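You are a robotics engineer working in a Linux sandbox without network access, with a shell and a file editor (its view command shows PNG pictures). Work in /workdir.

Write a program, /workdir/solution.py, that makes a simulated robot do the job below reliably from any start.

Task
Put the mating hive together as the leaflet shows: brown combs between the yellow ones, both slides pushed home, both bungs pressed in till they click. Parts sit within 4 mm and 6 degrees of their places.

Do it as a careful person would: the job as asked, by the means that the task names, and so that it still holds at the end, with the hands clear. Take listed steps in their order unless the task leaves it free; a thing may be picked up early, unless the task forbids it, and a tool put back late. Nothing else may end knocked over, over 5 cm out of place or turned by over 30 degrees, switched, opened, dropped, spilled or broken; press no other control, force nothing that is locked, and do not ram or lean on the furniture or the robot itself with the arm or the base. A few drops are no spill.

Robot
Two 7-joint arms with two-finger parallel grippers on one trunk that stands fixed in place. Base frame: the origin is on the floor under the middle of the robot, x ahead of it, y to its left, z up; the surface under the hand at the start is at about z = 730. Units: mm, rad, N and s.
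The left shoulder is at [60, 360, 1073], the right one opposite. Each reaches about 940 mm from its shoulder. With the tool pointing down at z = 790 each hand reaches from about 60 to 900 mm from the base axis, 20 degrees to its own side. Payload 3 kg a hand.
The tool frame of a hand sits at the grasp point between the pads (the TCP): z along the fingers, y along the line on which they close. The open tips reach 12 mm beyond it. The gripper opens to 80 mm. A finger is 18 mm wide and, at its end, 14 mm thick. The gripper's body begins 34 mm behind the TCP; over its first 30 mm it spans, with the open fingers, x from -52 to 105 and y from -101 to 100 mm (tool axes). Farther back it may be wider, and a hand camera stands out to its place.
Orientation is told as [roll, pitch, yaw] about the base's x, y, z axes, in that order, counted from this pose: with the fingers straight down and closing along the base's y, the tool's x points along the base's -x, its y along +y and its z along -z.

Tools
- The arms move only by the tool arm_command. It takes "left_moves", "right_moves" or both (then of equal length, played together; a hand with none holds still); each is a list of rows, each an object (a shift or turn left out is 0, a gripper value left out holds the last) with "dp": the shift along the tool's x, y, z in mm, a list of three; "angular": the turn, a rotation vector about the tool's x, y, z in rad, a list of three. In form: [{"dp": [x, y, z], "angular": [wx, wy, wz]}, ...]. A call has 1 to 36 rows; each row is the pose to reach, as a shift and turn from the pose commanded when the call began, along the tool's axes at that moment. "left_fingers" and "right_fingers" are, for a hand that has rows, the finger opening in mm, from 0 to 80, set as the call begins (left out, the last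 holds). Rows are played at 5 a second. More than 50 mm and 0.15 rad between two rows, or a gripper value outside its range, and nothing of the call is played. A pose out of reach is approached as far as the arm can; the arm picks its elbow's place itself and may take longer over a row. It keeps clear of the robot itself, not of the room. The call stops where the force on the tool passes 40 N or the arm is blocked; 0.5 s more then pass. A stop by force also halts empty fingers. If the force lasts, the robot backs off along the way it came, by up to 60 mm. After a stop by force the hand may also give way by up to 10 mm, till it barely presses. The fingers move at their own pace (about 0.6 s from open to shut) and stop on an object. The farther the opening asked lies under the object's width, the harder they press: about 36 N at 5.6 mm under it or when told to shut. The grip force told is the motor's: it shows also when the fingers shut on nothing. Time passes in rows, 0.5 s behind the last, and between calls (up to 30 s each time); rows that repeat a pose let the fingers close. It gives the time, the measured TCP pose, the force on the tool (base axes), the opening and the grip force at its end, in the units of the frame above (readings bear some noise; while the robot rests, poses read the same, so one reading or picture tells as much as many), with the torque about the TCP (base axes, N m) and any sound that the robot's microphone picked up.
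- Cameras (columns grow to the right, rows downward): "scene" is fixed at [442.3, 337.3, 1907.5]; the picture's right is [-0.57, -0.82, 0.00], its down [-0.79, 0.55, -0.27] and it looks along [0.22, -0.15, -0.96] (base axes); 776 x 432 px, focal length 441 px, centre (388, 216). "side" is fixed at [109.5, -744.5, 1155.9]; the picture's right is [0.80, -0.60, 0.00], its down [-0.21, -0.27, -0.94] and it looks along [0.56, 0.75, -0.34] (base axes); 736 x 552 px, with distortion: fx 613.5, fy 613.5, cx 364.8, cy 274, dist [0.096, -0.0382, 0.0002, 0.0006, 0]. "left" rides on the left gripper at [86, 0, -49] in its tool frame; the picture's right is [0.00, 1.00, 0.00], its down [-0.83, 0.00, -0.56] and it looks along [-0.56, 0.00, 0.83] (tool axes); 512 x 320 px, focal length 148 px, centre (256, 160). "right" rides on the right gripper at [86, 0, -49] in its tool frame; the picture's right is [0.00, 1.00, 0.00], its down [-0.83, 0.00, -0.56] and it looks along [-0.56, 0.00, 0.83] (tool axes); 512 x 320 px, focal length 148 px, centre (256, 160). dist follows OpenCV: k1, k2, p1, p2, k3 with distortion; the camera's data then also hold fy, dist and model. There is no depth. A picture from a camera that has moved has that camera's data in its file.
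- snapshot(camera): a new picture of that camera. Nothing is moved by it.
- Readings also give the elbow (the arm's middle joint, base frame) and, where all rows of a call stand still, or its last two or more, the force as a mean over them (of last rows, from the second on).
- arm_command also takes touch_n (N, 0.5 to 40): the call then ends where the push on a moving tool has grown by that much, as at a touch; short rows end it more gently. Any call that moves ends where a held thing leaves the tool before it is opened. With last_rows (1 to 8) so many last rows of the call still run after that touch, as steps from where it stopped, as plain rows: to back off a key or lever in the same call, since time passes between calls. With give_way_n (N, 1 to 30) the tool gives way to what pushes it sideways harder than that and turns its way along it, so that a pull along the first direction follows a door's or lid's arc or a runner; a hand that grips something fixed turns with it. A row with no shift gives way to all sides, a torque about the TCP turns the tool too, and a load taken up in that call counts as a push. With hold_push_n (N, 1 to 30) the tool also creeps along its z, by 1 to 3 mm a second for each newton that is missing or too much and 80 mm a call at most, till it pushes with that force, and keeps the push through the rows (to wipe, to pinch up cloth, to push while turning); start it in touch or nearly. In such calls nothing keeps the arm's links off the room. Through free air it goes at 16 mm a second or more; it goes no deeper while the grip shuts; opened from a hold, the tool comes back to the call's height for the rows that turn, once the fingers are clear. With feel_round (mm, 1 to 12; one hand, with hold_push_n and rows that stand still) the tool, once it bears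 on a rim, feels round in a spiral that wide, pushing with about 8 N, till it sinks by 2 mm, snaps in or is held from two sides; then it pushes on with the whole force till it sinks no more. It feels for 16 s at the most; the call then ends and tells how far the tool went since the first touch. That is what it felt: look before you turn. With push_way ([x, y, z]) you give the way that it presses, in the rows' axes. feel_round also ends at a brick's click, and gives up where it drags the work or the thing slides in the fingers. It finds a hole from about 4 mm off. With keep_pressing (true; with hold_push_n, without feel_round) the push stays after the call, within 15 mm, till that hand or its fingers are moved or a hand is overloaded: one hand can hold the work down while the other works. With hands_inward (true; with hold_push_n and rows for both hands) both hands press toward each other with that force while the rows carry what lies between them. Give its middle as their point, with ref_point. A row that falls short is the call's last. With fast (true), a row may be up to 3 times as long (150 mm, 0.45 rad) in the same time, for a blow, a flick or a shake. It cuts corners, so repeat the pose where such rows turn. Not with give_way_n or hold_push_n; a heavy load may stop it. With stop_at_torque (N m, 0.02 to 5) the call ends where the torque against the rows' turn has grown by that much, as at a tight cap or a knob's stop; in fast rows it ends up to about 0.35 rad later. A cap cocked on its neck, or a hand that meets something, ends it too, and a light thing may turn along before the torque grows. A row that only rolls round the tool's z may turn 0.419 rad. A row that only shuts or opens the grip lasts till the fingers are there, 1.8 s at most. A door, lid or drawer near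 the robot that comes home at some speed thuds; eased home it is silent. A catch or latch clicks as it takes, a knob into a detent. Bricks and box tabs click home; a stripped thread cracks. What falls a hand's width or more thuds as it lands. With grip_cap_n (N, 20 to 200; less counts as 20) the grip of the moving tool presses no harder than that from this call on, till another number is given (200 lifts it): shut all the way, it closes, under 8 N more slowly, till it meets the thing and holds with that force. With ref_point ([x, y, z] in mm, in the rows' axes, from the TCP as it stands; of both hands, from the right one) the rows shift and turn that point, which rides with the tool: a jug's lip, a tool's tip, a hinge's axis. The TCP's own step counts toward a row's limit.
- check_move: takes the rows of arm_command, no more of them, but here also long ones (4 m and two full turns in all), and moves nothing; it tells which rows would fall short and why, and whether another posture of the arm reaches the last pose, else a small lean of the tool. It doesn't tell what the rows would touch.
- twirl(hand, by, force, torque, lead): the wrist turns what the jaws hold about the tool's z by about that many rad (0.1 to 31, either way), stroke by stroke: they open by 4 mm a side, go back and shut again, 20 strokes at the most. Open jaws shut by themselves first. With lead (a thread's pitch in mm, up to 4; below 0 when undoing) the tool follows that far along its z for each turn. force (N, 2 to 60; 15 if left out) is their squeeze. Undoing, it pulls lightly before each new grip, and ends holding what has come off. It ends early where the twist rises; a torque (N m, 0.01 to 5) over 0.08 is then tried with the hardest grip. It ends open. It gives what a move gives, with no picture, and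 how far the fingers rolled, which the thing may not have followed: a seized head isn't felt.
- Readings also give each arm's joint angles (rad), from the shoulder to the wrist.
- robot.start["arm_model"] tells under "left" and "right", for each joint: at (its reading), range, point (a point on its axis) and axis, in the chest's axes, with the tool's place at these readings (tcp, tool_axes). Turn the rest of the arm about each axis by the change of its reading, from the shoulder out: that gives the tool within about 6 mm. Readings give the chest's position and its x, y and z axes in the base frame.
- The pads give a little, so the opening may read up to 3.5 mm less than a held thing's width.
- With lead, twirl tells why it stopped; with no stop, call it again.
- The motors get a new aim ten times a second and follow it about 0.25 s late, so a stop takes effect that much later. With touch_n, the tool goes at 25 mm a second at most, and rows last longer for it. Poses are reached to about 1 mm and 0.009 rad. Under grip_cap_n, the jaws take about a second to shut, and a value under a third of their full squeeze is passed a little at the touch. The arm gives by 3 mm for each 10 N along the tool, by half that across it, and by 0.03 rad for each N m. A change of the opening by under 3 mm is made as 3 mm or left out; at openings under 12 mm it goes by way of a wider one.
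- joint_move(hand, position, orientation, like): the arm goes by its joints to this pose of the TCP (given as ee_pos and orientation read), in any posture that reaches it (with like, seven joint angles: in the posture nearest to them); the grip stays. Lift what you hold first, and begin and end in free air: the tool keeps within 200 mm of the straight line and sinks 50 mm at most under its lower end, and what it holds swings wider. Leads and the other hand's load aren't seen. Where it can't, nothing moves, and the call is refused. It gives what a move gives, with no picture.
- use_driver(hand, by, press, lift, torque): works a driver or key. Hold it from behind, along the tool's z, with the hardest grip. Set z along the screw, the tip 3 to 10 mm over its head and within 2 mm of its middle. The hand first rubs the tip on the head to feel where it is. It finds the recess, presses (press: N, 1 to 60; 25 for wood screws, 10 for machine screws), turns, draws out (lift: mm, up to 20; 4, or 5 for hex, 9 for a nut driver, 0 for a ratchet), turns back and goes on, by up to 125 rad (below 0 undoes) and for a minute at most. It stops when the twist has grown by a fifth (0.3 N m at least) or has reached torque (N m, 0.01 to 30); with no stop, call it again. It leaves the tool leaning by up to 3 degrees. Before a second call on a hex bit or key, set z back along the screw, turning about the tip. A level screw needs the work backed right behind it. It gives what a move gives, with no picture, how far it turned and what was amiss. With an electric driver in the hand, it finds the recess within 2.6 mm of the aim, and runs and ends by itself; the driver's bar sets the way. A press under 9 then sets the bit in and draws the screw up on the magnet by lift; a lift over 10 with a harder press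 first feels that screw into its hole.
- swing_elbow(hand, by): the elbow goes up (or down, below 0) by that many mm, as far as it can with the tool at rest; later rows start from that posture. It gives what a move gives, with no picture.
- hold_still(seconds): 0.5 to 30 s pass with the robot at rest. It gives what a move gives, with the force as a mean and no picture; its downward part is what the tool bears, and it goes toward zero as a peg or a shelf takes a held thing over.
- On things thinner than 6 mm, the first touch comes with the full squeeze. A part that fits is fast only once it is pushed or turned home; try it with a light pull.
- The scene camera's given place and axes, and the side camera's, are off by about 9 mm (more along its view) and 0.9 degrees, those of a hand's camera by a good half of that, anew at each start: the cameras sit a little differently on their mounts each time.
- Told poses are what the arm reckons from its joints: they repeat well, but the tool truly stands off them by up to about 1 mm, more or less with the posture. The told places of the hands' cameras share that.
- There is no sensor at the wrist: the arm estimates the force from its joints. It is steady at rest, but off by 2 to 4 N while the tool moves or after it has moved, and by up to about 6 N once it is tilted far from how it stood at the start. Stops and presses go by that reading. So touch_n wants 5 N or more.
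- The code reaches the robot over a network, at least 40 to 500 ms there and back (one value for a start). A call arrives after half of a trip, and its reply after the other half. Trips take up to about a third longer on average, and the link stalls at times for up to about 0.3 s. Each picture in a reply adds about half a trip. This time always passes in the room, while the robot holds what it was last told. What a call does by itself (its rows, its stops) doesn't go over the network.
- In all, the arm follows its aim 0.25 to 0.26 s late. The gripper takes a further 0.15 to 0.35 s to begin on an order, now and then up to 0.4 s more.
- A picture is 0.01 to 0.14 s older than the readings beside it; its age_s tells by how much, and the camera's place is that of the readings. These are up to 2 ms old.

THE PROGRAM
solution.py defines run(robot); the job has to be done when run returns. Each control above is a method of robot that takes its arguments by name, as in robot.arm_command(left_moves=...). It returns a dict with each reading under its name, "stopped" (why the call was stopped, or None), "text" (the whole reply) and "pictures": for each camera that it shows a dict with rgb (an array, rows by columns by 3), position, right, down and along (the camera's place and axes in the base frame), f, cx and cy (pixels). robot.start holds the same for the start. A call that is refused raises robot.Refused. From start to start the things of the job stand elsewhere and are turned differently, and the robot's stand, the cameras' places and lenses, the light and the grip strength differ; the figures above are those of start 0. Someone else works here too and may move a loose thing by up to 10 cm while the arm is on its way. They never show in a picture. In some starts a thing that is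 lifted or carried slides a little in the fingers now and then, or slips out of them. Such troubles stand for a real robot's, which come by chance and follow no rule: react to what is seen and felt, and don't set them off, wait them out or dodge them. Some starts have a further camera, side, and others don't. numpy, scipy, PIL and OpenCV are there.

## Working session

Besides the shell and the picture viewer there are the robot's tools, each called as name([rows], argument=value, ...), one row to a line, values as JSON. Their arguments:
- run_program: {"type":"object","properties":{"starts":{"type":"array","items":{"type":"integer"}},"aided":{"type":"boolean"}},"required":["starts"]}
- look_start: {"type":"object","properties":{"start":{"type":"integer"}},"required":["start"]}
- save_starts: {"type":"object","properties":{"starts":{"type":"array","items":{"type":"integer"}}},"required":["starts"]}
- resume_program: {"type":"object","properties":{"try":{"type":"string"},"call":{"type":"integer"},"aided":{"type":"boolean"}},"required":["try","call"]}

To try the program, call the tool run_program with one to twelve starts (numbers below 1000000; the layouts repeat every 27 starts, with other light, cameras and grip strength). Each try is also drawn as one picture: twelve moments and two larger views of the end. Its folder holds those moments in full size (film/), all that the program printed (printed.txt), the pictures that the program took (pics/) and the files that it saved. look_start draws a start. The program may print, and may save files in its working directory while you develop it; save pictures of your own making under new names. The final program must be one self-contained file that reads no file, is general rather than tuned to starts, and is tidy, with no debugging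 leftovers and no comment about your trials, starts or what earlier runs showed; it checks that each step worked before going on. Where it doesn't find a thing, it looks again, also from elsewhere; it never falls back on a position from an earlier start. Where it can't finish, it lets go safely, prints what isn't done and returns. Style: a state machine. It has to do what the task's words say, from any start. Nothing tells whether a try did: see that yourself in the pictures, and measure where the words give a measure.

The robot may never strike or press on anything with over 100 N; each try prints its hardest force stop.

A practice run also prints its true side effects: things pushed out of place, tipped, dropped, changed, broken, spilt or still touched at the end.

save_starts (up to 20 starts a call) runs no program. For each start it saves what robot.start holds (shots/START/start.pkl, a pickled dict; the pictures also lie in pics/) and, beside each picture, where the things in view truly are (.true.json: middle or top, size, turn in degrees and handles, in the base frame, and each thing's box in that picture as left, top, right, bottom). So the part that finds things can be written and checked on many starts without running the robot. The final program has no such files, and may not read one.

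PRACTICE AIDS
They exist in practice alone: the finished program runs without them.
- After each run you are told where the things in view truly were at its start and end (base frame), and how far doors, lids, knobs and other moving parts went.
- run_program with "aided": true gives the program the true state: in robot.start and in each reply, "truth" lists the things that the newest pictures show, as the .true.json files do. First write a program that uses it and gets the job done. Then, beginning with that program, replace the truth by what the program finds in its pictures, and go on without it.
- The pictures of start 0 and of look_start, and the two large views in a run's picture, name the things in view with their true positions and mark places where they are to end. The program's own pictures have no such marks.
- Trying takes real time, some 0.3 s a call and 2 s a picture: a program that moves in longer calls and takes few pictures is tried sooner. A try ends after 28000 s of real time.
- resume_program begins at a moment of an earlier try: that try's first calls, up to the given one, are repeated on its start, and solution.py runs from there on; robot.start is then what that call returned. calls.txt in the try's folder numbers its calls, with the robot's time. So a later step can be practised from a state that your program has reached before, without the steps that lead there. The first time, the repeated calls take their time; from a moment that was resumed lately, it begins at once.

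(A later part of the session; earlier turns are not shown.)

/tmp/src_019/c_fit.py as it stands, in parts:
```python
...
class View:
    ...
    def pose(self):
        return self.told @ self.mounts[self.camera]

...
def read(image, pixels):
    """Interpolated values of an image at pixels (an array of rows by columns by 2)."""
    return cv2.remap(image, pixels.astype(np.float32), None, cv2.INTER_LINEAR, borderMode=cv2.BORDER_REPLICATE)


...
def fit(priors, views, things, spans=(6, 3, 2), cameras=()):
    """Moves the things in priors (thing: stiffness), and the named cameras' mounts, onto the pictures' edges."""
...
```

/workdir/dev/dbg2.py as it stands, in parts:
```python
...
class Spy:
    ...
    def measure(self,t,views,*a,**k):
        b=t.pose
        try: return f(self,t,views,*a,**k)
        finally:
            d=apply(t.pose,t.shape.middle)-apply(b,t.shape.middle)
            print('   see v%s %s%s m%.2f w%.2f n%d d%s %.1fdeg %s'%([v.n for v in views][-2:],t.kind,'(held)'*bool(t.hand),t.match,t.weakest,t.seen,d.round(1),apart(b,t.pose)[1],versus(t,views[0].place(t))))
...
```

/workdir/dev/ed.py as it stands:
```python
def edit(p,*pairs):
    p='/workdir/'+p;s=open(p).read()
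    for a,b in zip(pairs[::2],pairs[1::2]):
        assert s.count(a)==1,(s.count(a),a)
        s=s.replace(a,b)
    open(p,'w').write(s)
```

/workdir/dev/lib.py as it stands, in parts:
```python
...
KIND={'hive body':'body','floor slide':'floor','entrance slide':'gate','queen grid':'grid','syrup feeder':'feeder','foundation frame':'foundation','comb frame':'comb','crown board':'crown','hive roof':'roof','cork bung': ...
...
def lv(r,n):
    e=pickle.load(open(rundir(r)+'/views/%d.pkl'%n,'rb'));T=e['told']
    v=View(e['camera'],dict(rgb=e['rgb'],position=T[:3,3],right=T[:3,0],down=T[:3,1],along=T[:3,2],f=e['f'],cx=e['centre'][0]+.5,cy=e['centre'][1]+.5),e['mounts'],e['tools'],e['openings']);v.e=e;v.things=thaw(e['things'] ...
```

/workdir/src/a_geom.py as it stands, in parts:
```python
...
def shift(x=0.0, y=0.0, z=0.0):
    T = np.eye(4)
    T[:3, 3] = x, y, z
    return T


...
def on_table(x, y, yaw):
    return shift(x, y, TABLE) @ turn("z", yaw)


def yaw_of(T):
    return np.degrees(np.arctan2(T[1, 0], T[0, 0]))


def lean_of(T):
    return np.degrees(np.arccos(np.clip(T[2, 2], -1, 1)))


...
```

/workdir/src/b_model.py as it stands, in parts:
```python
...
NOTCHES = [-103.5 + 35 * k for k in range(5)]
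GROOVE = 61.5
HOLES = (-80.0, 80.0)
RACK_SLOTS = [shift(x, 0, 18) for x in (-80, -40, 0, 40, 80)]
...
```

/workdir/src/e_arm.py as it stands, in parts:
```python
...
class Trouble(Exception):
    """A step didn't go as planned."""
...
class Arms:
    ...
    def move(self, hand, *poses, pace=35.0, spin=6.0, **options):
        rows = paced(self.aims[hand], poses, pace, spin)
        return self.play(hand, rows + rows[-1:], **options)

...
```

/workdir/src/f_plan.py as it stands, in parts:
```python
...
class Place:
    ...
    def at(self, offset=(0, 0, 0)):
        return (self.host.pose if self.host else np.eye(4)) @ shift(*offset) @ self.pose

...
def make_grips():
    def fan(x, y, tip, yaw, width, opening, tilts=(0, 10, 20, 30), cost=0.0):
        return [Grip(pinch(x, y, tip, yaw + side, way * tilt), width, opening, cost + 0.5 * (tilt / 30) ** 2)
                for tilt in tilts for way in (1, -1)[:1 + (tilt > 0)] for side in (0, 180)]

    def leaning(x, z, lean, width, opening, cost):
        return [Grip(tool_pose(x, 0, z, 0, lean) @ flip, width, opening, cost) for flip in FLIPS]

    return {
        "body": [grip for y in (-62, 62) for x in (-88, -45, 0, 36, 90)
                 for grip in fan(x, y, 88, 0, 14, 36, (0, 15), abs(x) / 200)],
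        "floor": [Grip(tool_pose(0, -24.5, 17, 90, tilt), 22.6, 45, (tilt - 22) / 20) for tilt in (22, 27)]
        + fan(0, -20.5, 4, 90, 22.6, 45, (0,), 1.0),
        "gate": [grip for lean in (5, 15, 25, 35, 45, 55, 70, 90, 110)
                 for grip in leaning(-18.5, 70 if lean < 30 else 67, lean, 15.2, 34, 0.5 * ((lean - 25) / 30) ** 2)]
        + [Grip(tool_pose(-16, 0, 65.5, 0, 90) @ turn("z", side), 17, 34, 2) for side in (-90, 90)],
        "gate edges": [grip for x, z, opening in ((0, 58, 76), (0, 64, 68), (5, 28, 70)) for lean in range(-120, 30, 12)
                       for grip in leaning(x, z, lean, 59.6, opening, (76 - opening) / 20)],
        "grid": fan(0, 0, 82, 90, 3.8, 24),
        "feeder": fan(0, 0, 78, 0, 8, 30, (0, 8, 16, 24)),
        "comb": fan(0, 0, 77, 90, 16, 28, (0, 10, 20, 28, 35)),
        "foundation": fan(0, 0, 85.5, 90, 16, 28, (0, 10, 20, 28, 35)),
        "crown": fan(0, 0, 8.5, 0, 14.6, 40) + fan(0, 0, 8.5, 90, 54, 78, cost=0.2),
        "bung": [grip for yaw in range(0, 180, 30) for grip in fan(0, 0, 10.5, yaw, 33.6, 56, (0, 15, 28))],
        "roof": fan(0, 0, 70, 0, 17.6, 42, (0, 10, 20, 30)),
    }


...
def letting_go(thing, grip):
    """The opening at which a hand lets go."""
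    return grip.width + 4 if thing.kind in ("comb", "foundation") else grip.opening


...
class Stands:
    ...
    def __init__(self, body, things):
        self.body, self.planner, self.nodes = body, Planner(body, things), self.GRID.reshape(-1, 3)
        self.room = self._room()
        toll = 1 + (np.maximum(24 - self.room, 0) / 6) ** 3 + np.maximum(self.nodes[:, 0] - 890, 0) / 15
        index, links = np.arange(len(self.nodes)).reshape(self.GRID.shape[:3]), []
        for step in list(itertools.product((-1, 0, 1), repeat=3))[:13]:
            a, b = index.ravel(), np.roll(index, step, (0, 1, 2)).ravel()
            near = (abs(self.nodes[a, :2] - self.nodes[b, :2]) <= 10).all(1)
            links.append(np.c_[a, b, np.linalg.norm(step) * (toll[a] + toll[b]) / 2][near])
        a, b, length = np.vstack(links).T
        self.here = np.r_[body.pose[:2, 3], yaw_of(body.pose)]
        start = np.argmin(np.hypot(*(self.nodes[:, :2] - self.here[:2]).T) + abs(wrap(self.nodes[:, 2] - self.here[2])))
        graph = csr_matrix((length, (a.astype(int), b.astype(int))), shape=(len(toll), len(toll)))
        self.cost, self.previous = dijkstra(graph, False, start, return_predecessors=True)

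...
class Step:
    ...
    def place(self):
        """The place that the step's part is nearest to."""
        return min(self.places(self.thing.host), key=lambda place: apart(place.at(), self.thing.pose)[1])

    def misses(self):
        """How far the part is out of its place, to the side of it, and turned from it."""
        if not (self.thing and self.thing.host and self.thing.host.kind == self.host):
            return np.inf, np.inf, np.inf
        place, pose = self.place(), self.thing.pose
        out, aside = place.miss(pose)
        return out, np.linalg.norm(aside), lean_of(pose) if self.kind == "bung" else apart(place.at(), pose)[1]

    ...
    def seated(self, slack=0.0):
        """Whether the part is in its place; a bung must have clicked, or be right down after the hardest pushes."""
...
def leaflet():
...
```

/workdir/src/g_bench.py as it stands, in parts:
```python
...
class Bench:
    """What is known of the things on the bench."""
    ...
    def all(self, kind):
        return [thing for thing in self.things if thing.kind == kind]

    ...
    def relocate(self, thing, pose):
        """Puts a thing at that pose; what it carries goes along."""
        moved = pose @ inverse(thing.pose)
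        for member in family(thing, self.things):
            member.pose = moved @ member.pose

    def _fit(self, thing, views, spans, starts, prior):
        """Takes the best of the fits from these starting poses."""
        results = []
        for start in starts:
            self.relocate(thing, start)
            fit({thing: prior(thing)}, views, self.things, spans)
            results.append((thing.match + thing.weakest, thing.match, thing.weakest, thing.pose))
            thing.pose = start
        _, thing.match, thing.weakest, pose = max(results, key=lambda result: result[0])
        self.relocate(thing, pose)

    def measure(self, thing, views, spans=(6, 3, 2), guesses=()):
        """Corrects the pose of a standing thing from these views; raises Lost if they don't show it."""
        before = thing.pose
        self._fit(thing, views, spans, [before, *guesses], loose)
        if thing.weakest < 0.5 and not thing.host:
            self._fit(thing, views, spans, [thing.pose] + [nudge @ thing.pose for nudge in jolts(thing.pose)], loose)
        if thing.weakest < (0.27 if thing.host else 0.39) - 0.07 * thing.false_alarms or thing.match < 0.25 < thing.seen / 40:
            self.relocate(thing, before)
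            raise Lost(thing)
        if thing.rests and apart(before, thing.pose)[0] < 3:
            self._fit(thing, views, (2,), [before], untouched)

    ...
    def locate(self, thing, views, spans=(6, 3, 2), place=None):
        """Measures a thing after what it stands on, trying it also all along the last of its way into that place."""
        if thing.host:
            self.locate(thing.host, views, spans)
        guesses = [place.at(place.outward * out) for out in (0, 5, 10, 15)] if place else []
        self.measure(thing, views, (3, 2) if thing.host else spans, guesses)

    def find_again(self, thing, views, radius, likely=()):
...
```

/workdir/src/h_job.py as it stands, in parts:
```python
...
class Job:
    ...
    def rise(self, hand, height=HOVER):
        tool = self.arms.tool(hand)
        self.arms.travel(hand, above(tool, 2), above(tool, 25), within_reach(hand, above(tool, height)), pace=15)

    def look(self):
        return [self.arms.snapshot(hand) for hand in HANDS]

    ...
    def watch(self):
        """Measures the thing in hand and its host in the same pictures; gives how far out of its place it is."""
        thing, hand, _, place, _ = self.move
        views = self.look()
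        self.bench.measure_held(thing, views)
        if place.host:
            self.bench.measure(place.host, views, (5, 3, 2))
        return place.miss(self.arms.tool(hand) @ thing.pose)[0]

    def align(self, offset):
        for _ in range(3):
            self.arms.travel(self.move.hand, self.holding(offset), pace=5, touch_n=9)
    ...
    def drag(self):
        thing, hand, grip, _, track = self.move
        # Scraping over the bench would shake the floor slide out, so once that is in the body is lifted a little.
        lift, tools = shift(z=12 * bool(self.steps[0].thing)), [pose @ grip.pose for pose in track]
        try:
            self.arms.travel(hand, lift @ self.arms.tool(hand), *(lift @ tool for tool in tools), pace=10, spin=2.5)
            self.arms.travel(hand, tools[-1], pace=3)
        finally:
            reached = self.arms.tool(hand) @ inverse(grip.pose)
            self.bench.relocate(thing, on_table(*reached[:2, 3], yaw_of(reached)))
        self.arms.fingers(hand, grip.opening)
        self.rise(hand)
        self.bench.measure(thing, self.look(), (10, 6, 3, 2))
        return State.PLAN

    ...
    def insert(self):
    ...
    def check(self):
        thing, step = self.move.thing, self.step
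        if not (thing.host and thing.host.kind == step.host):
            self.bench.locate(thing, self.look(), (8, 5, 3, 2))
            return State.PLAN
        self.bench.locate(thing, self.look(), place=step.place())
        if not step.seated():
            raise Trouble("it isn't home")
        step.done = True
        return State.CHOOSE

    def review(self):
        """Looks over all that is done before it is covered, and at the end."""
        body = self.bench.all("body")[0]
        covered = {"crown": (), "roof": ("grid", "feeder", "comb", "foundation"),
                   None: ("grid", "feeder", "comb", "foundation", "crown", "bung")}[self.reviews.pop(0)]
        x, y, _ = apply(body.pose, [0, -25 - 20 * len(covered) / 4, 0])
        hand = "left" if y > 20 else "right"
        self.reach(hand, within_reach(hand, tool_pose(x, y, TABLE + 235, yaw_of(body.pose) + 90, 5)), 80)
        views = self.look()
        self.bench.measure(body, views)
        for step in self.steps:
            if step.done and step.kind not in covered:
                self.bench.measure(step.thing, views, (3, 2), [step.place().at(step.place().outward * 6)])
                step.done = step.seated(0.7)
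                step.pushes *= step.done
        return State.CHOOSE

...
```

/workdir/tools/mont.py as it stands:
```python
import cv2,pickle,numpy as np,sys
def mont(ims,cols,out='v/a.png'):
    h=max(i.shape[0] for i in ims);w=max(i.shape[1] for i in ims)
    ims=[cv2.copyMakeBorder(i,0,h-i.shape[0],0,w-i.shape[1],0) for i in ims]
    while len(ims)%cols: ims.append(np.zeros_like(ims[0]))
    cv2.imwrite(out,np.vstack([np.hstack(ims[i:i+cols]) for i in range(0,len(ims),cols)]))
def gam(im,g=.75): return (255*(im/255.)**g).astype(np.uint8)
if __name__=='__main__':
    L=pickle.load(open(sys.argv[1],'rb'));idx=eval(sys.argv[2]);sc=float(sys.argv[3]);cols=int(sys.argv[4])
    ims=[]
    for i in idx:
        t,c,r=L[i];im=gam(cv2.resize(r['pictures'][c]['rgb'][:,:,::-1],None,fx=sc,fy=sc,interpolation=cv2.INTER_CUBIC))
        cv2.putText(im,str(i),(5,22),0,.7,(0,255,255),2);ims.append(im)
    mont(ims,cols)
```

View /workdir/v/a.png

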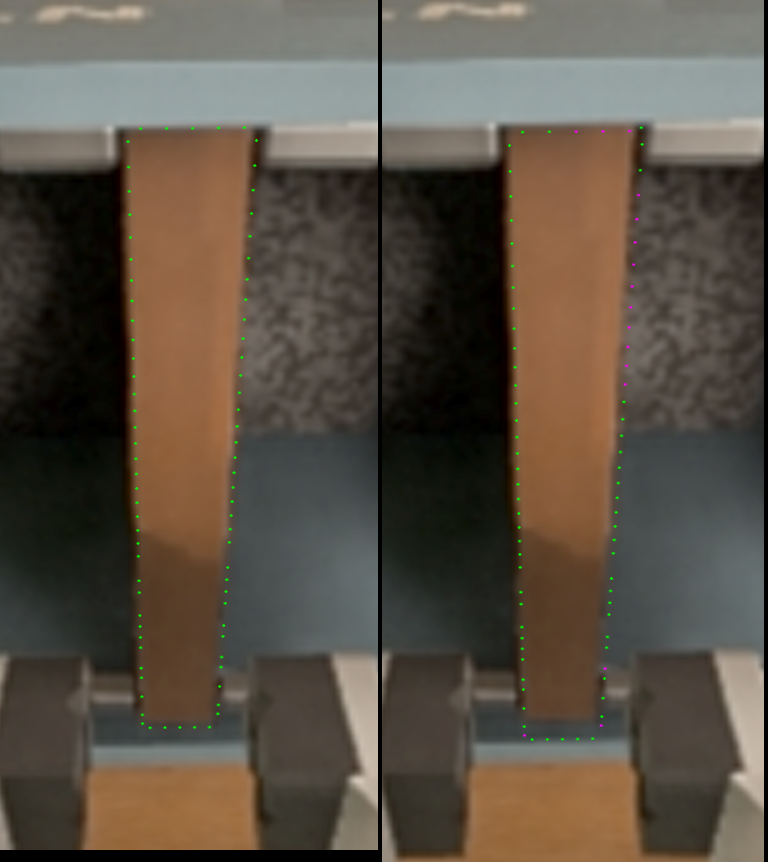

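```bash
cd /workdir; cat > dev/t_fr.py <<'EOF'
exec(open('/workdir/dev/lib.py').read())
import re
def runs(pat):
    for d in sorted(glob.glob('/workdir/runs/'+pat)):
        r=d.split('/')[-1];L=open(d+'/log.txt').read().splitlines()
        for i,l in enumerate(L):
            m=re.match(r'CHECK(?:-X)? \[(.*)\] #(\d+)',l)
            if m and os.path.exists(d+'/views/%d.pkl'%(int(m[2])+2)): yield r,m[1],int(m[2])
for pat in sys.argv[1].split():
  for r,name,n in runs(pat):
    st=[s for s in leaflet() if s.name==name][0]
    if st.kind not in sys.argv[2].split(): continue
    V=[lv(r,n+1),lv(r,n+2)];th=V[0].things
    B=Bench();B.things=th;host=B.all(st.host)[0]
    c=[t for t in th if t.kind==st.kind and t.host is host]
    if not c: continue
    t=min(c,key=lambda t:np.linalg.norm((host.pose@st.seat-t.pose)[:3,3]));st.thing=t;pl=st.place()
    try:B.locate(host,V)
    except Lost: print('lost');continue
    U=[u for v in V for u in v.e['truth'] if KIND.get(u['name'])==t.kind];u=min(U,key=lambda u:np.linalg.norm(t.middle-u['centre']))
    s='%s %d %-10s true z%d t%d |'%(r[:3]+r[9:],n,t.kind,u['centre'][2],u['tilt'])
    for start in [t.pose]+[pl.at(pl.outward*o) for o in (0,5,10,15)]:
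        B._fit(t,V,(3,2),[start],loose);s+=' %.2f(%.1f,%.1f)'%(t.match+t.weakest,*st.misses()[:2])
    print(s)
EOF
OMP_NUM_THREADS=1 python dev/t_fr.py "025* 024* 021* 019_start[468]" "comb foundation"
```

```text
0250 172 comb       true z805 t1 | 1.35(3.4,2.0) 1.36(-0.4,0.8) 1.36(3.5,1.2) 1.05(9.1,0.8) 0.88(14.9,2.0)
0250 196 comb       true z812 t3 | 1.37(5.8,4.2) 0.47(-0.3,0.8) 0.53(5.1,0.3) 0.54(9.4,0.6) 0.48(14.9,0.7)
0250 243 comb       true z805 t0 | 1.33(3.9,2.7) 1.34(-0.3,0.6) 1.30(3.6,1.2) 1.09(8.5,1.2) 0.89(15.1,0.4)
0250 267 comb       true z805 t0 | 1.33(3.7,2.7) 1.35(-0.1,0.4) 1.32(3.5,1.6) 1.08(9.2,0.8) 0.90(15.0,0.2)
0250 314 comb       true z805 t0 | 1.20(3.5,2.6) 1.34(-0.2,0.5) 1.31(3.5,1.4) 1.02(9.1,0.6) 0.81(14.6,0.9)
0250 338 comb       true z805 t0 | 0.99(4.5,2.5) 1.33(-0.1,0.5) 1.31(3.5,1.4) 1.15(8.6,0.9) 0.84(14.9,0.5)
0250 385 comb       true z805 t1 | 1.19(3.6,2.7) 1.34(-0.3,0.6) 1.29(3.5,1.1) 1.02(9.3,0.8) 0.87(15.0,0.8)
0250 409 comb       true z805 t3 | 1.17(3.4,2.6) 1.34(-0.2,0.2) 1.29(3.6,1.5) 1.05(9.0,0.3) 0.84(15.1,0.4)
0240 178 comb       true z805 t0 | 1.35(-0.3,0.7) 1.35(-0.3,0.3) 1.35(3.2,1.7) 1.02(9.5,1.7) 0.86(14.5,0.5)
0240 202 comb       true z805 t0 | 1.34(-0.4,0.7) 1.34(-0.2,0.9) 1.31(3.3,1.3) 1.06(7.7,1.0) 0.80(15.4,1.5)
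0240 229 comb       true z805 t0 | 1.37(0.2,0.6) 1.42(0.2,0.6) 1.42(4.1,0.7) 1.35(8.4,2.0) 0.92(14.8,0.7)
02413 222 comb       true z805 t0 | 1.34(-0.4,0.7) 1.35(-0.2,0.8) 1.34(3.2,1.2) 0.97(9.2,1.8) 0.83(14.7,1.5)
02413 249 comb       true z805 t0 | 1.24(-0.4,0.6) 1.24(-0.2,0.6) 1.29(3.3,1.5) 1.07(8.6,0.5) 1.01(15.1,0.5)
0246 174 comb       true z805 t0 | 1.36(-0.1,0.8) 1.36(-0.2,0.6) 1.39(3.3,1.1) 1.18(8.3,0.7) 0.87(14.9,0.5)
0246 200 comb       true z805 t0 | 1.33(1.3,3.7) 1.35(-0.3,1.2) 1.28(3.2,1.4) 1.02(9.2,1.2) 0.78(14.6,0.6)
0246 223 comb       true z805 t0 | 1.33(-0.3,0.5) 1.33(-0.0,0.2) 1.38(3.4,1.7) 1.09(8.8,1.6) 0.97(14.8,0.5)
0249 190 comb       true z805 t0 | 1.33(1.2,3.1) 1.34(-0.3,1.4) 1.36(3.2,1.1) 1.12(7.7,1.1) 0.76(14.7,0.5)
0249 217 comb       true z805 t0 | 1.38(0.4,0.5) 1.36(-0.1,0.3) 1.33(3.3,1.3) 1.05(8.6,0.3) 0.96(15.7,0.7)
0249 242 comb       true z805 t0 | 1.35(-0.2,1.1) 1.35(-0.0,1.2) 1.37(4.6,4.1) 1.24(7.7,0.3) 0.85(15.7,1.6)
0194 208 comb       true z805 t0 | 1.32(-0.5,0.4) 1.32(-0.3,0.6) 1.30(3.3,1.5) 1.01(9.4,1.8) 0.82(15.1,0.6)
0194 232 comb       true z805 t0 | 1.34(-0.1,1.2) 1.34(-0.1,0.9) 1.31(3.2,1.9) 1.07(7.3,1.0) 0.93(14.9,0.6)
0194 256 comb       true z805 t0 | 1.33(-0.3,0.5) 1.33(-0.1,0.1) 1.26(3.5,1.7) 1.24(7.6,0.7) 1.03(15.4,1.7)
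0194 362 foundation true z805 t0 | 1.35(6.3,1.5) 1.29(0.2,0.5) 1.42(4.7,0.4) 1.36(9.2,2.3) 1.05(13.1,1.4)
0196 246 comb       true z805 t0 | 1.36(-1.0,0.8) 1.36(-0.5,1.4) 1.32(3.1,1.2) 1.01(9.7,2.5) 0.84(15.1,0.5)
0196 274 comb       true z805 t0 | 1.35(0.3,1.0) 1.35(-0.2,0.6) 1.36(3.5,1.2) 1.13(8.9,0.5) 1.01(15.3,0.3)
0196 298 comb       true z805 t0 | 1.37(0.1,0.2) 1.37(0.2,0.1) 1.39(3.5,1.7) 1.12(9.3,0.9) 1.09(15.0,0.9)
0196 322 foundation true z805 t0 | 1.39(6.5,1.4) 1.45(0.6,0.7) 1.39(4.3,0.9) 1.37(9.9,2.8) 1.29(12.6,0.9)
0198 297 comb       true z805 t0 | 1.36(1.5,0.7) 1.36(0.4,0.6) 1.31(4.5,0.5) 1.11(9.5,2.1) 0.84(13.3,0.7)
0198 322 comb       true z805 t0 | 1.33(-0.1,0.7) 1.33(-0.1,0.8) 1.35(3.2,1.1) 1.09(7.7,0.8) 0.84(15.2,1.7)
0198 353 comb       true z805 t0 | 1.39(0.2,0.5) 1.39(0.1,0.3) 1.37(4.4,0.3) 1.34(8.8,1.9) 1.10(13.2,1.8)
0198 416 foundation true z805 t0 | 1.17(10.6,1.2) 1.23(0.2,0.9) 1.36(4.7,0.8) 1.16(8.5,1.2) 0.92(13.6,0.9)
```

```bash
cd /workdir; cat > /tmp/e2.py <<'EOF'
import sys; sys.path.insert(0,'/workdir/dev')
from ed import edit
edit('src/g_bench.py',
'''    def _fit(self, thing, views, spans, starts, prior):
        """Takes the best of the fits from these starting poses."""
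        results = []
        for start in starts:
            self.relocate(thing, start)
            fit({thing: prior(thing)}, views, self.things, spans)
            results.append((thing.match + thing.weakest, thing.match, thing.weakest, thing.pose))
''','''    def _fit(self, thing, views, spans, starts, prior, favour=0.0):
        """Takes the best of the fits from these starting poses; the first one is favoured by that much."""
        results = []
        for start in starts:
            self.relocate(thing, start)
            fit({thing: prior(thing)}, views, self.things, spans)
            results.append((thing.match + thing.weakest + favour * (not results), thing.match, thing.weakest, thing.pose))
''',
'''    def measure(self, thing, views, spans=(6, 3, 2), guesses=()):
        """Corrects the pose of a standing thing from these views; raises Lost if they don't show it."""
        before = thing.pose
        self._fit(thing, views, spans, [before, *guesses], loose)
''','''    def measure(self, thing, views, spans=(6, 3, 2), guesses=(), favour=0.0):
        """Corrects the pose of a standing thing from these views; raises Lost if they don't show it."""
        before = thing.pose
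        if thing.rests and lean_of(before) < 5:
            before = on_table(*before[:2, 3], yaw_of(before))
        self._fit(thing, views, spans, [*guesses, before], loose, favour)
''',
'''        self.measure(thing, views, (3, 2) if thing.host else spans, guesses)
''','''        # A frame's height shows poorly from above, but one that is in line with its notches has dropped into them.
        self.measure(thing, views, (3, 2) if thing.host else spans, guesses, 0.25 * bool(place and thing.kind in FRAMES))
''',
'''        if thing.host:
            self.locate(thing.host, views, spans)
''','''        if thing.host:
            self.locate(thing.host, views, spans)
''')
edit('src/b_model.py','GROOVE = 61.5\n','FRAMES = ("comb", "foundation")\nGROOVE = 61.5\n')
edit('src/f_plan.py',
'''(0, 10, 20, 28, 35)),
        "foundation": fan(0, 0, 85.5, 90, 16, 28, (0, 10, 20, 28, 35)),''',
'''(0, 10, 20, 28, 35)) + fan(0, 0, 83, 90, 16, 22.5, cost=1.0),
        "foundation": fan(0, 0, 85.5, 90, 16, 28, (0, 10, 20, 28, 35)) + fan(0, 0, 85.5, 90, 16, 22.5, cost=1.0),''',
'thing.kind in ("comb", "foundation") else','thing.kind in FRAMES else')
edit('src/h_job.py',
'shift(z=12 * bool(self.steps[0].thing))','shift(z=12 if self.steps[0].thing else 2)',
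'''        self.bench.locate(thing, self.look(), place=step.place())
        if not step.seated():
            raise Trouble("it isn't home")
''','''        views = self.look()
        self.bench.locate(thing, views, place=step.place())
        if not step.seated():
            self.rise(self.move.hand, 50)
            self.bench.locate(thing, views + self.look(), place=step.place())
        if not step.seated():
            raise Trouble("it isn't home")
''',
'''                self.bench.measure(step.thing, views, (3, 2), [step.place().at(step.place().outward * 6)])
''','''                self.bench.locate(step.thing, views, place=step.place())
''',
'''        self.bench.measure(body, views)
        for step''','''        for step''')
EOF
python /tmp/e2.py; ./mk2 "dict(calls=1000)"
```

```text
(no output)
```

run_program(starts=[1,2,3,11,12,17], aided=true)

```text
start 1: the program ran to its end; ended at 613 s after 284 calls; force stops 0; side effects: hive gate on the floor; picture: runs/026_start1/film.png
truly, at the start (base frame, mm): hive body middle [897.0, -13.0, 792.0], turned -164.0 degrees; floor slide middle [629.0, 70.0, 740.0], turned -86.0 degrees; entrance slide middle [624.0, -95.0, 772.0], turned -79.0 degrees; queen grid middle [636.0, -158.0, 788.0], turned -79.0 degrees; syrup feeder middle [651.0, -257.0, 779.0], turned -102.0 degrees; foundation frame middle [616.0, 279.0, 794.0], turned -108.0 degrees; comb frame middle [653.0, 393.0, 794.0], turned -108.0 degrees; comb frame middle [629.0, 317.0, 794.0], turned -108.0 degrees; comb frame middle [604.0, 241.0, 794.0], turned -108.0 degrees; foundation frame middle [641.0, 355.0, 794.0], turned -108.0 degrees; crown board middle [835.0, 433.0, 743.0], turned -92.0 degrees; hive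 roof middle [840.0, -311.0, 775.0], turned 102.0 degrees; cork bung middle [608.0, -336.0, 741.0], turned -30.0 degrees; cork bung middle [677.0, -400.0, 741.0], turned -118.0 degrees; slotted block middle [631.0, -132.0, 743.0], turned -79.0 degrees; frame rack middle [629.0, 317.0, 783.0], turned -108.0 degrees
truly, at the end (base frame, mm): hive body middle [825.0, 37.0, 792.0], turned -95.0 degrees; floor slide middle [802.0, 21.0, 748.0], turned -95.0 degrees; entrance slide middle [304.0, -532.0, 13.0], turned 82.0 degrees; queen grid middle [636.0, -159.0, 788.0], turned -79.0 degrees; syrup feeder middle [651.0, -257.0, 779.0], turned -102.0 degrees; foundation frame middle [616.0, 279.0, 794.0], turned -108.0 degrees; comb frame middle [653.0, 393.0, 794.0], turned -108.0 degrees; comb frame middle [629.0, 317.0, 794.0], turned -108.0 degrees; comb frame middle [604.0, 241.0, 794.0], turned -108.0 degrees; foundation frame middle [641.0, 355.0, 794.0], turned -108.0 degrees; crown board middle [835.0, 433.0, 743.0], turned -92.0 degrees; hive roof middle [840.0, -311.0, 775.0], turned 102.0 degrees; cork bung middle [608.0, -336.0, 741.0], turned -30.0 degrees; cork bung middle [677.0, -400.0, 741.0], turned -118.0 degrees; frame rack middle [629.0, 317.0, 783.0], turned -108.0 degrees; slotted block middle [631.0, -132.0, 743.0], turned -79.0 degrees

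start 2: the program ran to its end; ended at 1023 s after 463 calls; force stops 1, the hardest at 40 N; side effects: none; picture: runs/026_start2/film.png
truly, at the start (base frame, mm): hive body middle [830.0, 67.0, 792.0], turned 83.0 degrees; floor slide middle [625.0, 61.0, 740.0], turned 90.0 degrees; entrance slide middle [644.0, -182.0, 772.0], turned -93.0 degrees; queen grid middle [641.0, -246.0, 788.0], turned -93.0 degrees; syrup feeder middle [617.0, -323.0, 779.0], turned -75.0 degrees; foundation frame middle [632.0, 296.0, 794.0], turned -92.0 degrees; comb frame middle [637.0, 416.0, 794.0], turned -92.0 degrees; comb frame middle [633.0, 336.0, 794.0], turned -92.0 degrees; comb frame middle [630.0, 256.0, 794.0], turned -92.0 degrees; foundation frame middle [635.0, 376.0, 794.0], turned -92.0 degrees; crown board middle [816.0, 449.0, 743.0], turned 84.0 degrees; hive roof middle [922.0, -360.0, 775.0], turned -155.0 degrees; cork bung middle [606.0, -467.0, 741.0], turned 104.0 degrees; cork bung middle [692.0, -422.0, 741.0], turned 18.0 degrees; slotted block middle [642.0, -219.0, 743.0], turned -93.0 degrees; frame rack middle [633.0, 336.0, 783.0], turned -92.0 degrees
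truly, at the end (base frame, mm): hive body middle [731.0, 6.0, 792.0], turned -90.0 degrees; floor slide middle [709.0, -13.0, 748.0], turned -90.0 degrees; entrance slide middle [731.0, 138.0, 785.0], turned -90.0 degrees; queen grid middle [732.0, -72.0, 800.0], turned 90.0 degrees; syrup feeder middle [731.0, -107.0, 797.0], turned 90.0 degrees; foundation frame middle [731.0, 91.0, 805.0], turned -90.0 degrees; comb frame middle [731.0, -14.0, 805.0], turned -90.0 degrees; comb frame middle [730.0, 56.0, 805.0], turned -90.0 degrees; comb frame middle [730.0, 21.0, 805.0], turned -90.0 degrees; foundation frame middle [731.0, -49.0, 805.0], turned 90.0 degrees; crown board middle [816.0, 449.0, 743.0], turned 84.0 degrees; hive roof middle [922.0, -360.0, 775.0], turned -155.0 degrees; cork bung middle [606.0, -467.0, 741.0], turned 104.0 degrees; cork bung middle [692.0, -422.0, 741.0], turned 18.0 degrees; frame rack middle [633.0, 336.0, 783.0], turned -92.0 degrees; slotted block middle [642.0, -221.0, 743.0], turned -93.0 degrees

start 3: the program ran to its end; ended at 1331 s after 525 calls; force stops 0; side effects: none; picture: runs/026_start3/film.png
truly, at the start (base frame, mm): hive body middle [832.0, 29.0, 792.0], turned 86.0 degrees; floor slide middle [646.0, 17.0, 740.0], turned -84.0 degrees; entrance slide middle [623.0, -206.0, 751.0], turned 83.0 degrees; queen grid middle [597.0, -272.0, 788.0], turned -93.0 degrees; syrup feeder middle [669.0, -558.0, 779.0], turned -104.0 degrees; foundation frame middle [637.0, 258.0, 794.0], turned -89.0 degrees; comb frame middle [636.0, 378.0, 794.0], turned -89.0 degrees; comb frame middle [637.0, 298.0, 794.0], turned -89.0 degrees; comb frame middle [638.0, 218.0, 794.0], turned -89.0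 degrees; foundation frame middle [636.0, 338.0, 794.0], turned -89.0 degrees; crown board middle [818.0, 366.0, 743.0], turned -91.0 degrees; hive roof middle [893.0, -363.0, 775.0], turned 115.0 degrees; cork bung middle [624.0, -335.0, 741.0], turned 63.0 degrees; cork bung middle [556.0, -365.0, 741.0], turned -7.0 degrees; slotted block middle [599.0, -245.0, 743.0], turned -93.0 degrees; frame rack middle [637.0, 298.0, 783.0], turned -89.0 degrees
truly, at the end (base frame, mm): hive body middle [737.0, 47.0, 792.0], turned -90.0 degrees; floor slide middle [715.0, 30.0, 748.0], turned -90.0 degrees; entrance slide middle [737.0, 180.0, 785.0], turned -90.0 degrees; queen grid middle [737.0, -31.0, 800.0], turned 90.0 degrees; syrup feeder middle [738.0, -68.0, 797.0], turned -90.0 degrees; foundation frame middle [637.0, 260.0, 794.0], turned -89.0 degrees; comb frame middle [738.0, 96.0, 805.0], turned 90.0 degrees; comb frame middle [737.0, 27.0, 805.0], turned 90.0 degrees; comb frame middle [737.0, 61.0, 805.0], turned 90.0 degrees; foundation frame middle [636.0, 340.0, 794.0], turned -89.0 degrees; crown board middle [818.0, 366.0, 743.0], turned -91.0 degrees; hive roof middle [893.0, -363.0, 775.0], turned 115.0 degrees; cork bung middle [624.0, -335.0, 741.0], turned 63.0 degrees; cork bung middle [556.0, -365.0, 741.0], turned -7.0 degrees; frame rack middle [637.0, 300.0, 783.0], turned -89.0 degrees; slotted block middle [599.0, -245.0, 743.0], turned -93.0 degrees

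start 11: the program ran to its end; ended at 787 s after 409 calls; force stops 0; side effects: none; picture: runs/026_start11/film.png
truly, at the start (base frame, mm): hive body middle [849.0, 59.0, 792.0], turned -79.0 degrees; floor slide middle [649.0, 51.0, 740.0], turned -92.0 degrees; entrance slide middle [652.0, -80.0, 745.0], turned 88.0 degrees; queen grid middle [661.0, -215.0, 788.0], turned -91.0 degrees; syrup feeder middle [653.0, -299.0, 779.0], turned -82.0 degrees; foundation frame middle [612.0, 288.0, 794.0], turned -101.0 degrees; comb frame middle [634.0, 406.0, 794.0], turned -101.0 degrees; comb frame middle [619.0, 327.0, 794.0], turned -101.0 degrees; comb frame middle [605.0, 248.0, 794.0], turned -101.0 degrees; foundation frame middle [627.0, 366.0, 794.0], turned -101.0 degrees; crown board middle [815.0, 386.0, 743.0], turned -98.0 degrees; hive roof middle [930.0, -300.0, 775.0], turned -169.0 degrees; cork bung middle [628.0, -428.0, 741.0], turned 15.0 degrees; cork bung middle [715.0, -369.0, 741.0], turned -21.0 degrees; frame rack middle [619.0, 327.0, 783.0], turned -101.0 degrees; slotted block middle [662.0, -188.0, 743.0], turned -91.0 degrees
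truly, at the end (base frame, mm): hive body middle [739.0, 27.0, 792.0], turned -90.0 degrees; floor slide middle [717.0, 10.0, 748.0], turned -90.0 degrees; entrance slide middle [739.0, 159.0, 785.0], turned -90.0 degrees; queen grid middle [738.0, -51.0, 800.0], turned -90.0 degrees; syrup feeder middle [739.0, -87.0, 797.0], turned -91.0 degrees; foundation frame middle [738.0, -28.0, 805.0], turned 90.0 degrees; comb frame middle [738.0, 77.0, 805.0], turned -90.0 degrees; comb frame middle [739.0, 6.0, 805.0], turned -90.0 degrees; comb frame middle [740.0, 42.0, 805.0], turned -90.0 degrees; foundation frame middle [740.0, 111.0, 805.0], turned -90.0 degrees; crown board middle [815.0, 386.0, 743.0], turned -98.0 degrees; hive roof middle [930.0, -300.0, 775.0], turned -169.0 degrees; cork bung middle [628.0, -428.0, 741.0], turned 15.0 degrees; cork bung middle [715.0, -369.0, 741.0], turned -21.0 degrees; frame rack middle [619.0, 327.0, 783.0], turned -101.0 degrees; slotted block middle [662.0, -189.0, 743.0], turned -91.0 degrees

start 12: the program ran to its end; ended at 367 s after 158 calls; force stops 1, the hardest at 40 N; side effects: none; picture: runs/026_start12/film.png
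truly, at the start (base frame, mm): hive body middle [828.0, -85.0, 792.0], turned -93.0 degrees; floor slide middle [629.0, -34.0, 740.0], turned -78.0 degrees; entrance slide middle [680.0, -240.0, 735.0], turned 112.0 degrees; queen grid middle [636.0, -349.0, 788.0], turned -102.0 degrees; syrup feeder middle [583.0, -424.0, 779.0], turned -86.0 degrees; foundation frame middle [621.0, 216.0, 794.0], turned -93.0 degrees; comb frame middle [629.0, 335.0, 794.0], turned -93.0 degrees; comb frame middle [624.0, 255.0, 794.0], turned -93.0 degrees; comb frame middle [619.0, 176.0, 794.0], turned -93.0 degrees; foundation frame middle [626.0, 295.0, 794.0], turned -93.0 degrees; crown board middle [820.0, 255.0, 743.0], turned -84.0 degrees; hive roof middle [864.0, -445.0, 775.0], turned -70.0 degrees; cork bung middle [587.0, -500.0, 741.0], turned 10.0 degrees; cork bung middle [673.0, -496.0, 741.0], turned -39.0 degrees; slotted block middle [641.0, -323.0, 743.0], turned -102.0 degrees; frame rack middle [624.0, 255.0, 783.0], turned -93.0 degrees
truly, at the end (base frame, mm): hive body middle [856.0, -73.0, 792.0], turned -75.0 degrees; floor slide middle [840.0, -97.0, 748.0], turned -75.0 degrees; entrance slide middle [574.0, -26.0, 743.0], turned -99.0 degrees; queen grid middle [636.0, -349.0, 788.0], turned -102.0 degrees; syrup feeder middle [583.0, -424.0, 779.0], turned -86.0 degrees; foundation frame middle [621.0, 216.0, 794.0], turned -93.0 degrees; comb frame middle [629.0, 335.0, 794.0], turned -93.0 degrees; comb frame middle [624.0, 255.0, 794.0], turned -93.0 degrees; comb frame middle [619.0, 176.0, 794.0], turned -93.0 degrees; foundation frame middle [626.0, 295.0, 794.0], turned -93.0 degrees; crown board middle [820.0, 255.0, 743.0],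 turned -84.0 degrees; hive roof middle [864.0, -445.0, 775.0], turned -70.0 degrees; cork bung middle [587.0, -500.0, 741.0], turned 10.0 degrees; cork bung middle [673.0, -496.0, 741.0], turned -39.0 degrees; frame rack middle [624.0, 255.0, 783.0], turned -93.0 degrees; slotted block middle [641.0, -323.0, 743.0], turned -102.0 degrees

start 17: the program ran to its end; ended at 1745 s after 906 calls; force stops 0; side effects: none; picture: runs/026_start17/film.png
truly, at the start (base frame, mm): hive body middle [856.0, -7.0, 792.0], turned 92.0 degrees; floor slide middle [630.0, 0.0, 740.0], turned -90.0 degrees; entrance slide middle [741.0, -200.0, 735.0], turned -124.0 degrees; queen grid middle [609.0, -252.0, 788.0], turned -90.0 degrees; syrup feeder middle [623.0, -313.0, 779.0], turned -92.0 degrees; foundation frame middle [618.0, 199.0, 794.0], turned -91.0 degrees; comb frame middle [620.0, 319.0, 794.0], turned -91.0 degrees; comb frame middle [618.0, 239.0, 794.0], turned -91.0 degrees; comb frame middle [617.0, 159.0, 794.0], turned -91.0 degrees; foundation frame middle [619.0, 279.0, 794.0], turned -91.0 degrees; crown board middle [838.0, 395.0, 743.0], turned -96.0 degrees; hive roof middle [955.0, -298.0, 775.0], turned 4.0 degrees; cork bung middle [654.0, -479.0, 741.0], turned 10.0 degrees; cork bung middle [733.0, -331.0, 741.0], turned 34.0 degrees; frame rack middle [618.0, 239.0, 783.0], turned -91.0 degrees; slotted block middle [609.0, -226.0, 743.0], turned -90.0 degrees
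truly, at the end (base frame, mm): hive body middle [742.0, -18.0, 792.0], turned -94.0 degrees; floor slide middle [719.0, -35.0, 748.0], turned -94.0 degrees; entrance slide middle [752.0, 114.0, 785.0], turned -94.0 degrees; queen grid middle [736.0, -95.0, 800.0], turned 86.0 degrees; syrup feeder middle [734.0, -131.0, 797.0], turned -94.0 degrees; foundation frame middle [739.0, -73.0, 805.0], turned -94.0 degrees; comb frame middle [740.0, -38.0, 805.0], turned 86.0 degrees; comb frame middle [744.0, -3.0, 805.0], turned 86.0 degrees; comb frame middle [746.0, 32.0, 805.0], turned -94.0 degrees; foundation frame middle [747.0, 67.0, 805.0], turned -94.0 degrees; crown board middle [742.0, -36.0, 868.0], turned -94.0 degrees; hive roof middle [955.0, -298.0, 775.0], turned 4.0 degrees; cork bung middle [736.0, -116.0, 873.0], turned -84.0 degrees; cork bung middle [748.0, 44.0, 867.0], turned -63.0 degrees; frame rack middle [618.0, 239.0, 783.0], turned -91.0 degrees; slotted block middle [609.0, -225.0, 743.0], turned -90.0 degrees
```

```bash
cd /workdir; dev/sm 026 14
```

```text
== 026_start1 FINISH#284 613s
   CARRY#77 entrance slide: the held thing left the tool
   SEARCH#84 entrance slide: the gate isn't where it was+++++++
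   Not done: entrance slide
   Not done: queen grid
   Not done: feeder
   Not done: brown comb 2
   Not done: brown comb 1
   Not done: brown comb 3
   Not done: yellow frame by the grid
   Not done: yellow frame by the entrance
   Not done: crown board
   Not done: bung 1
   Not done: bung 2
   Not done: roof
== 026_start2 FINISH#463 1023s
   CARRY#61 floor slide: the held thing left the tool
   found floor (629.5 58.1 730.0 y56.3 l0.0) m0.79 w0.71 err[-0.8 -0.1 -0.3] yaw56/56 tilt0
   CARRY#304 yellow frame by the grid: the held thing left the tool
   found foundation (636.3 375.6 747.1 y-92.6 l0.0) m0.83 w0.60 err[ 0.3 -0.4 -0.9] yaw-92/-92 tilt0
   PLAN#366 queen grid: no way to do it++++++++
   Not done: queen grid
   Not done: crown board
   Not done: bung 1
   Not done: bung 2
   Not done: roof
== 026_start3 RECOVER#525 1300s
   GRIP#27 floor slide: the body isn't where it was
   found body (832.4 45.7 730.0 y86.7 l0.0) m0.66 w0.61 err[-0.6 -1.   0.5] yaw86/86 tilt0
   GRIP#113 entrance slide: the fingers didn't get hold of the part
   APPROACH#128 entrance slide: the gate isn't where it was
   found gate (626.6 -173.8 729.4 y83.5 l43.2) m0.69 w0.59 err[-0.2 -0.8 -2.1] yaw83/83 tilt42
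   INSERT#188 entrance slide: out of reach+
   CHECK#239 entrance slide: the gate isn't where it was
   found gate (627.7 69.0 732.0 y-127.1 l90.0) m0.75 w0.60 err[-0.8 -0.5 -0.2] yaw-127/57 tilt90
   INSERT#324 feeder: the body isn't where it was
   found body (737.8 29.5 730.0 y-89.6 l0.0) m0.63 w0.59 err[0.7 0.3 0.5] yaw-89/-90 tilt0
   PLAN#450 yellow frame by the grid: no way to do it+++++++
   if D.n>CFG.get('calls',1300) or D.clock>2800 or time.process_time()>2000: raise SystemError('WATCHDOG')
   SystemError: WATCHDOG
== 026_start11 FINISH#409 787s
   PLAN#312 queen grid: no way to do it++++++++
   Not done: queen grid
   Not done: crown board
   Not done: bung 1
   Not done: bung 2
   Not done: roof
== 026_start12 FINISH#153 346s
   INSERT#101 entrance slide: the force on the tool passed its limit at 40 N (the readings are from after the stop)
   CARRY#111 entrance slide: out of reach++++++++++
   Not done: entrance slide
   Not done: queen grid
   Not done: feeder
   Not done: brown comb 2
   Not done: brown comb 1
   Not done: brown comb 3
   Not done: yellow frame by the grid
   Not done: yellow frame by the entrance
   Not done: crown board
   Not done: bung 1
   Not done: bung 2
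   Not done: roof
== 026_start17 FINISH#906 1745s
   CHECK#150 entrance slide: the gate isn't where it was
   found gate (549.1 -111.4 732.0 y64.4 l90.0) m0.76 w0.62 err[-1.1  0.  -0.2] yaw64/-118 tilt90
   CARRY#426 crown board: the held thing left the tool
   found crown (841.2 394.7 730.2 y-96.9 l0.0) m0.84 w0.76 err[-0.8 -0.3  0.2] yaw-96/-97 tilt0
   CARRY#466 bung 1: the held thing left the tool
   found bung (744.4 -328.3 730.0 y0.1 l0.0) m0.63 w0.50 err[-1.6 -0.3  0.2] yaw0/32 tilt0
   PUSH#528 bung 2: it isn't in its way in
   INSERT#542 bung 2: the crown isn't where it was
   found crown (738.2 -36.8 856.9 y-94.8 l2.4) m0.60 w0.44 err[-1.  11.7  1.8] yaw-94/-94 tilt0
   INSERT#563 bung 2: the crown isn't where it was
   found crown (737.2 -46.3 857.1 y-94.0 l0.4) m0.76 w0.69 err[-1.9  1.7  2.1] yaw-94/-94 tilt0
   PUSH#606 bung 2: it isn't in its way in
   GRIP#660 bung 2: the fingers didn't get hold of the part
   APPROACH#666 bung 2: the crown isn't where it was
```

```bash
cd /workdir; dev/lg 026_start1/ 60 40 2>/dev/null || true; awk '/^PLAN \[entrance/{p=1} p' runs/026_start1/log.txt | head -40 | cut -c1-220; grep -v snapshot runs/026_start1/calls.txt | sed -n '50,56p' | cut -c1-300
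```

```text
PLAN [entrance slide] #69 161s cpu25
   plan gate left (626.6 -105.7 735.6 y-79.1 l1.2) -> (835.2 157.6 746.5 y-95.0 l0.0) grip [-18.   0.  70.] tilt 25
APPROACH [entrance slide] #69 161s cpu25
     #70 168s r 25r {'right_fingers': 80.0} [490.1, -399.9, 1059.7] F[-0.6, 0.8, -1.1] op80.1  
     #71 173s l 23r {'left_fingers': 34.0} [620.1, -84.1, 882.3] F[-0.7, 0.0, -0.4] op34.6  
   see v[72, 73] block m0.71 w0.65 n188 d[ 0.  -0.1  0. ] 0.1deg err[ 0.  -0.4 -0.2] yaw-79/-79 tilt0
   see v[72, 73] gate m0.83 w0.72 n83 d[ 0.2 -0.  -0.9] 0.7deg err[ 0.2  0.3 -0.5] yaw-79/-79 tilt3
GRIP [entrance slide] #73 173s cpu25
     #74 176s l 6r  [620.9, -84.3, 839.7] F[-1.2, 1.4, 1.2] op34.6  
   see v[75] block m0.76 w0.66 n140 d[ 0.   0.6 -0. ] 0.0deg err[ 0.   0.2 -0.2] yaw-79/-79 tilt0
   see v[75] gate m0.81 w0.58 n63 d[ 0.  -1.  -0.1] 0.6deg err[ 0.2 -0.1 -0.7] yaw-79/-79 tilt3
     #76 180s l 15r {'touch_n': 9} [622.3, -86.6, 804.5] F[-0.6, 0.4, 0.1] op34.6  
     #77 182s l 4r {'left_fingers': 0.0} [622.3, -86.6, 804.6] F[-0.7, 0.3, 0.1] op16.1  
CARRY [entrance slide] #77 182s cpu25
     #78 185s l 8r  [621.5, -86.6, 826.4] F[-2.2, 1.3, -2.0] op16.1  
     #79 188s l 24r  [705.5, 18.9, 943.6] F[-2.3, 1.2, 0.4] op0.0 ['heard: thud, thud', 'stopped in row 12 (left hand): the held thing left the tool; the commanded pose is now the measured one'] 
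entrance slide: the left arm stopped: stopped in row 12 (left hand): the held thing left the tool; the commanded pose is now the measured one
RECOVER [entrance slide] #79 188s cpu25
   TRUE [('gate', [285.0, -129.0, 97.0], -41.0, 149)]
     #81 190s l 4r {'left_fingers': 0.0} [705.5, 18.7, 943.6] F[-1.7, 0.2, 0.3] op0.0 ['heard: thud'] 
     #82 192s l 4r {'left_fingers': 30.0} [705.4, 18.7, 943.6] F[-1.8, 0.2, 0.4] op30.1  
     #83 193s l 4r {'left_fingers': 34.0} [705.4, 18.7, 943.6] F[-1.8, 0.1, 0.3] op33.9  
     #84 196s l 9r  [705.1, 21.8, 1019.9] F[-1.3, 2.1, -0.5] op33.9  
SEARCH [entrance slide] #84 196s cpu25
     #87 202s l 17r {'left_fingers': 80.0} [489.5, 400.0, 1059.7] F[0.4, -1.1, 0.8] op79.4  
     #88 205s l 14r {'left_fingers': 80.0} [639.8, 109.2, 1039.7] F[-1.4, 1.6, -0.3] op79.4  
     #90 209s l 12r {'left_fingers': 80.0} [769.7, 130.5, 1049.9] F[-0.3, 0.9, -0.7] op79.4  
     #92 214s l 18r {'left_fingers': 80.0} [700.0, 280.3, 1039.4] F[-0.7, 0.3, 0.8] op79.4  
     #94 216s l 9r {'left_fingers': 80.0} [780.0, 430.2, 1050.3] F[-1.1, -0.6, -1.0] op79.4  
     #96 220s l 12r {'left_fingers': 80.0} [619.6, 450.1, 1040.1] F[-1.3, 1.2, 0.3] op79.4  
     #98 223s l 11r {'left_fingers': 80.0} [490.6, 400.5, 1059.8] F[-0.2, 1.1, -0.1] op79.4  
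     #99 227s r 14r {'right_fingers': 80.0} [640.3, -109.8, 1040.1] F[0.4, -0.8, 0.2] op80.1  
     #101 230s r 12r {'right_fingers': 80.0} [770.3, -129.7, 1050.5] F[-0.5, -0.6, -1.1] op80.1  
     #103 235s r 18r {'right_fingers': 80.0} [699.5, -280.2, 1040.4] F[0.7, 0.3, -0.6] op80.1  
     #105 238s r 9r {'right_fingers': 80.0} [780.2, -429.9, 1050.8] F[1.7, 0.6, -2.2] op80.1  
     #107 242s r 12r {'right_fingers': 80.0} [620.2, -449.8, 1039.6] F[1.6, 0.0, -1.9] op80.1  
     #109 245s r 11r {'right_fingers': 80.0} [490.0, -400.1, 1060.6] F[0.1, 1.4, -1.7] op80.1  
   see v[100, 108] roof m0.75 w0.66 n1199 d[-0.  -0.5  0. ] 0.1deg err[-0.3 -1.  -0.4] yaw-77/102 tilt0
   see v[89, 100] body m0.73 w0.71 n1630 d[-0.5  0.3 -0.1] 0.2deg err[-0.8  0.1  0.5] yaw-95/-95 tilt0
   see v[89, 100] crown m0.81 w0.75 n652 d[-0.1 -0.   0. ] 0.0deg err[ 0.4  0.7 -0. ] yaw88/-92 tilt0
84 195.8 s arm_command
87 201.7 s arm_command
88 205.3 s arm_command
90 208.8 s arm_command
92 213.5 s arm_command
94 216.5 s arm_command
96 220.1 s arm_command
```

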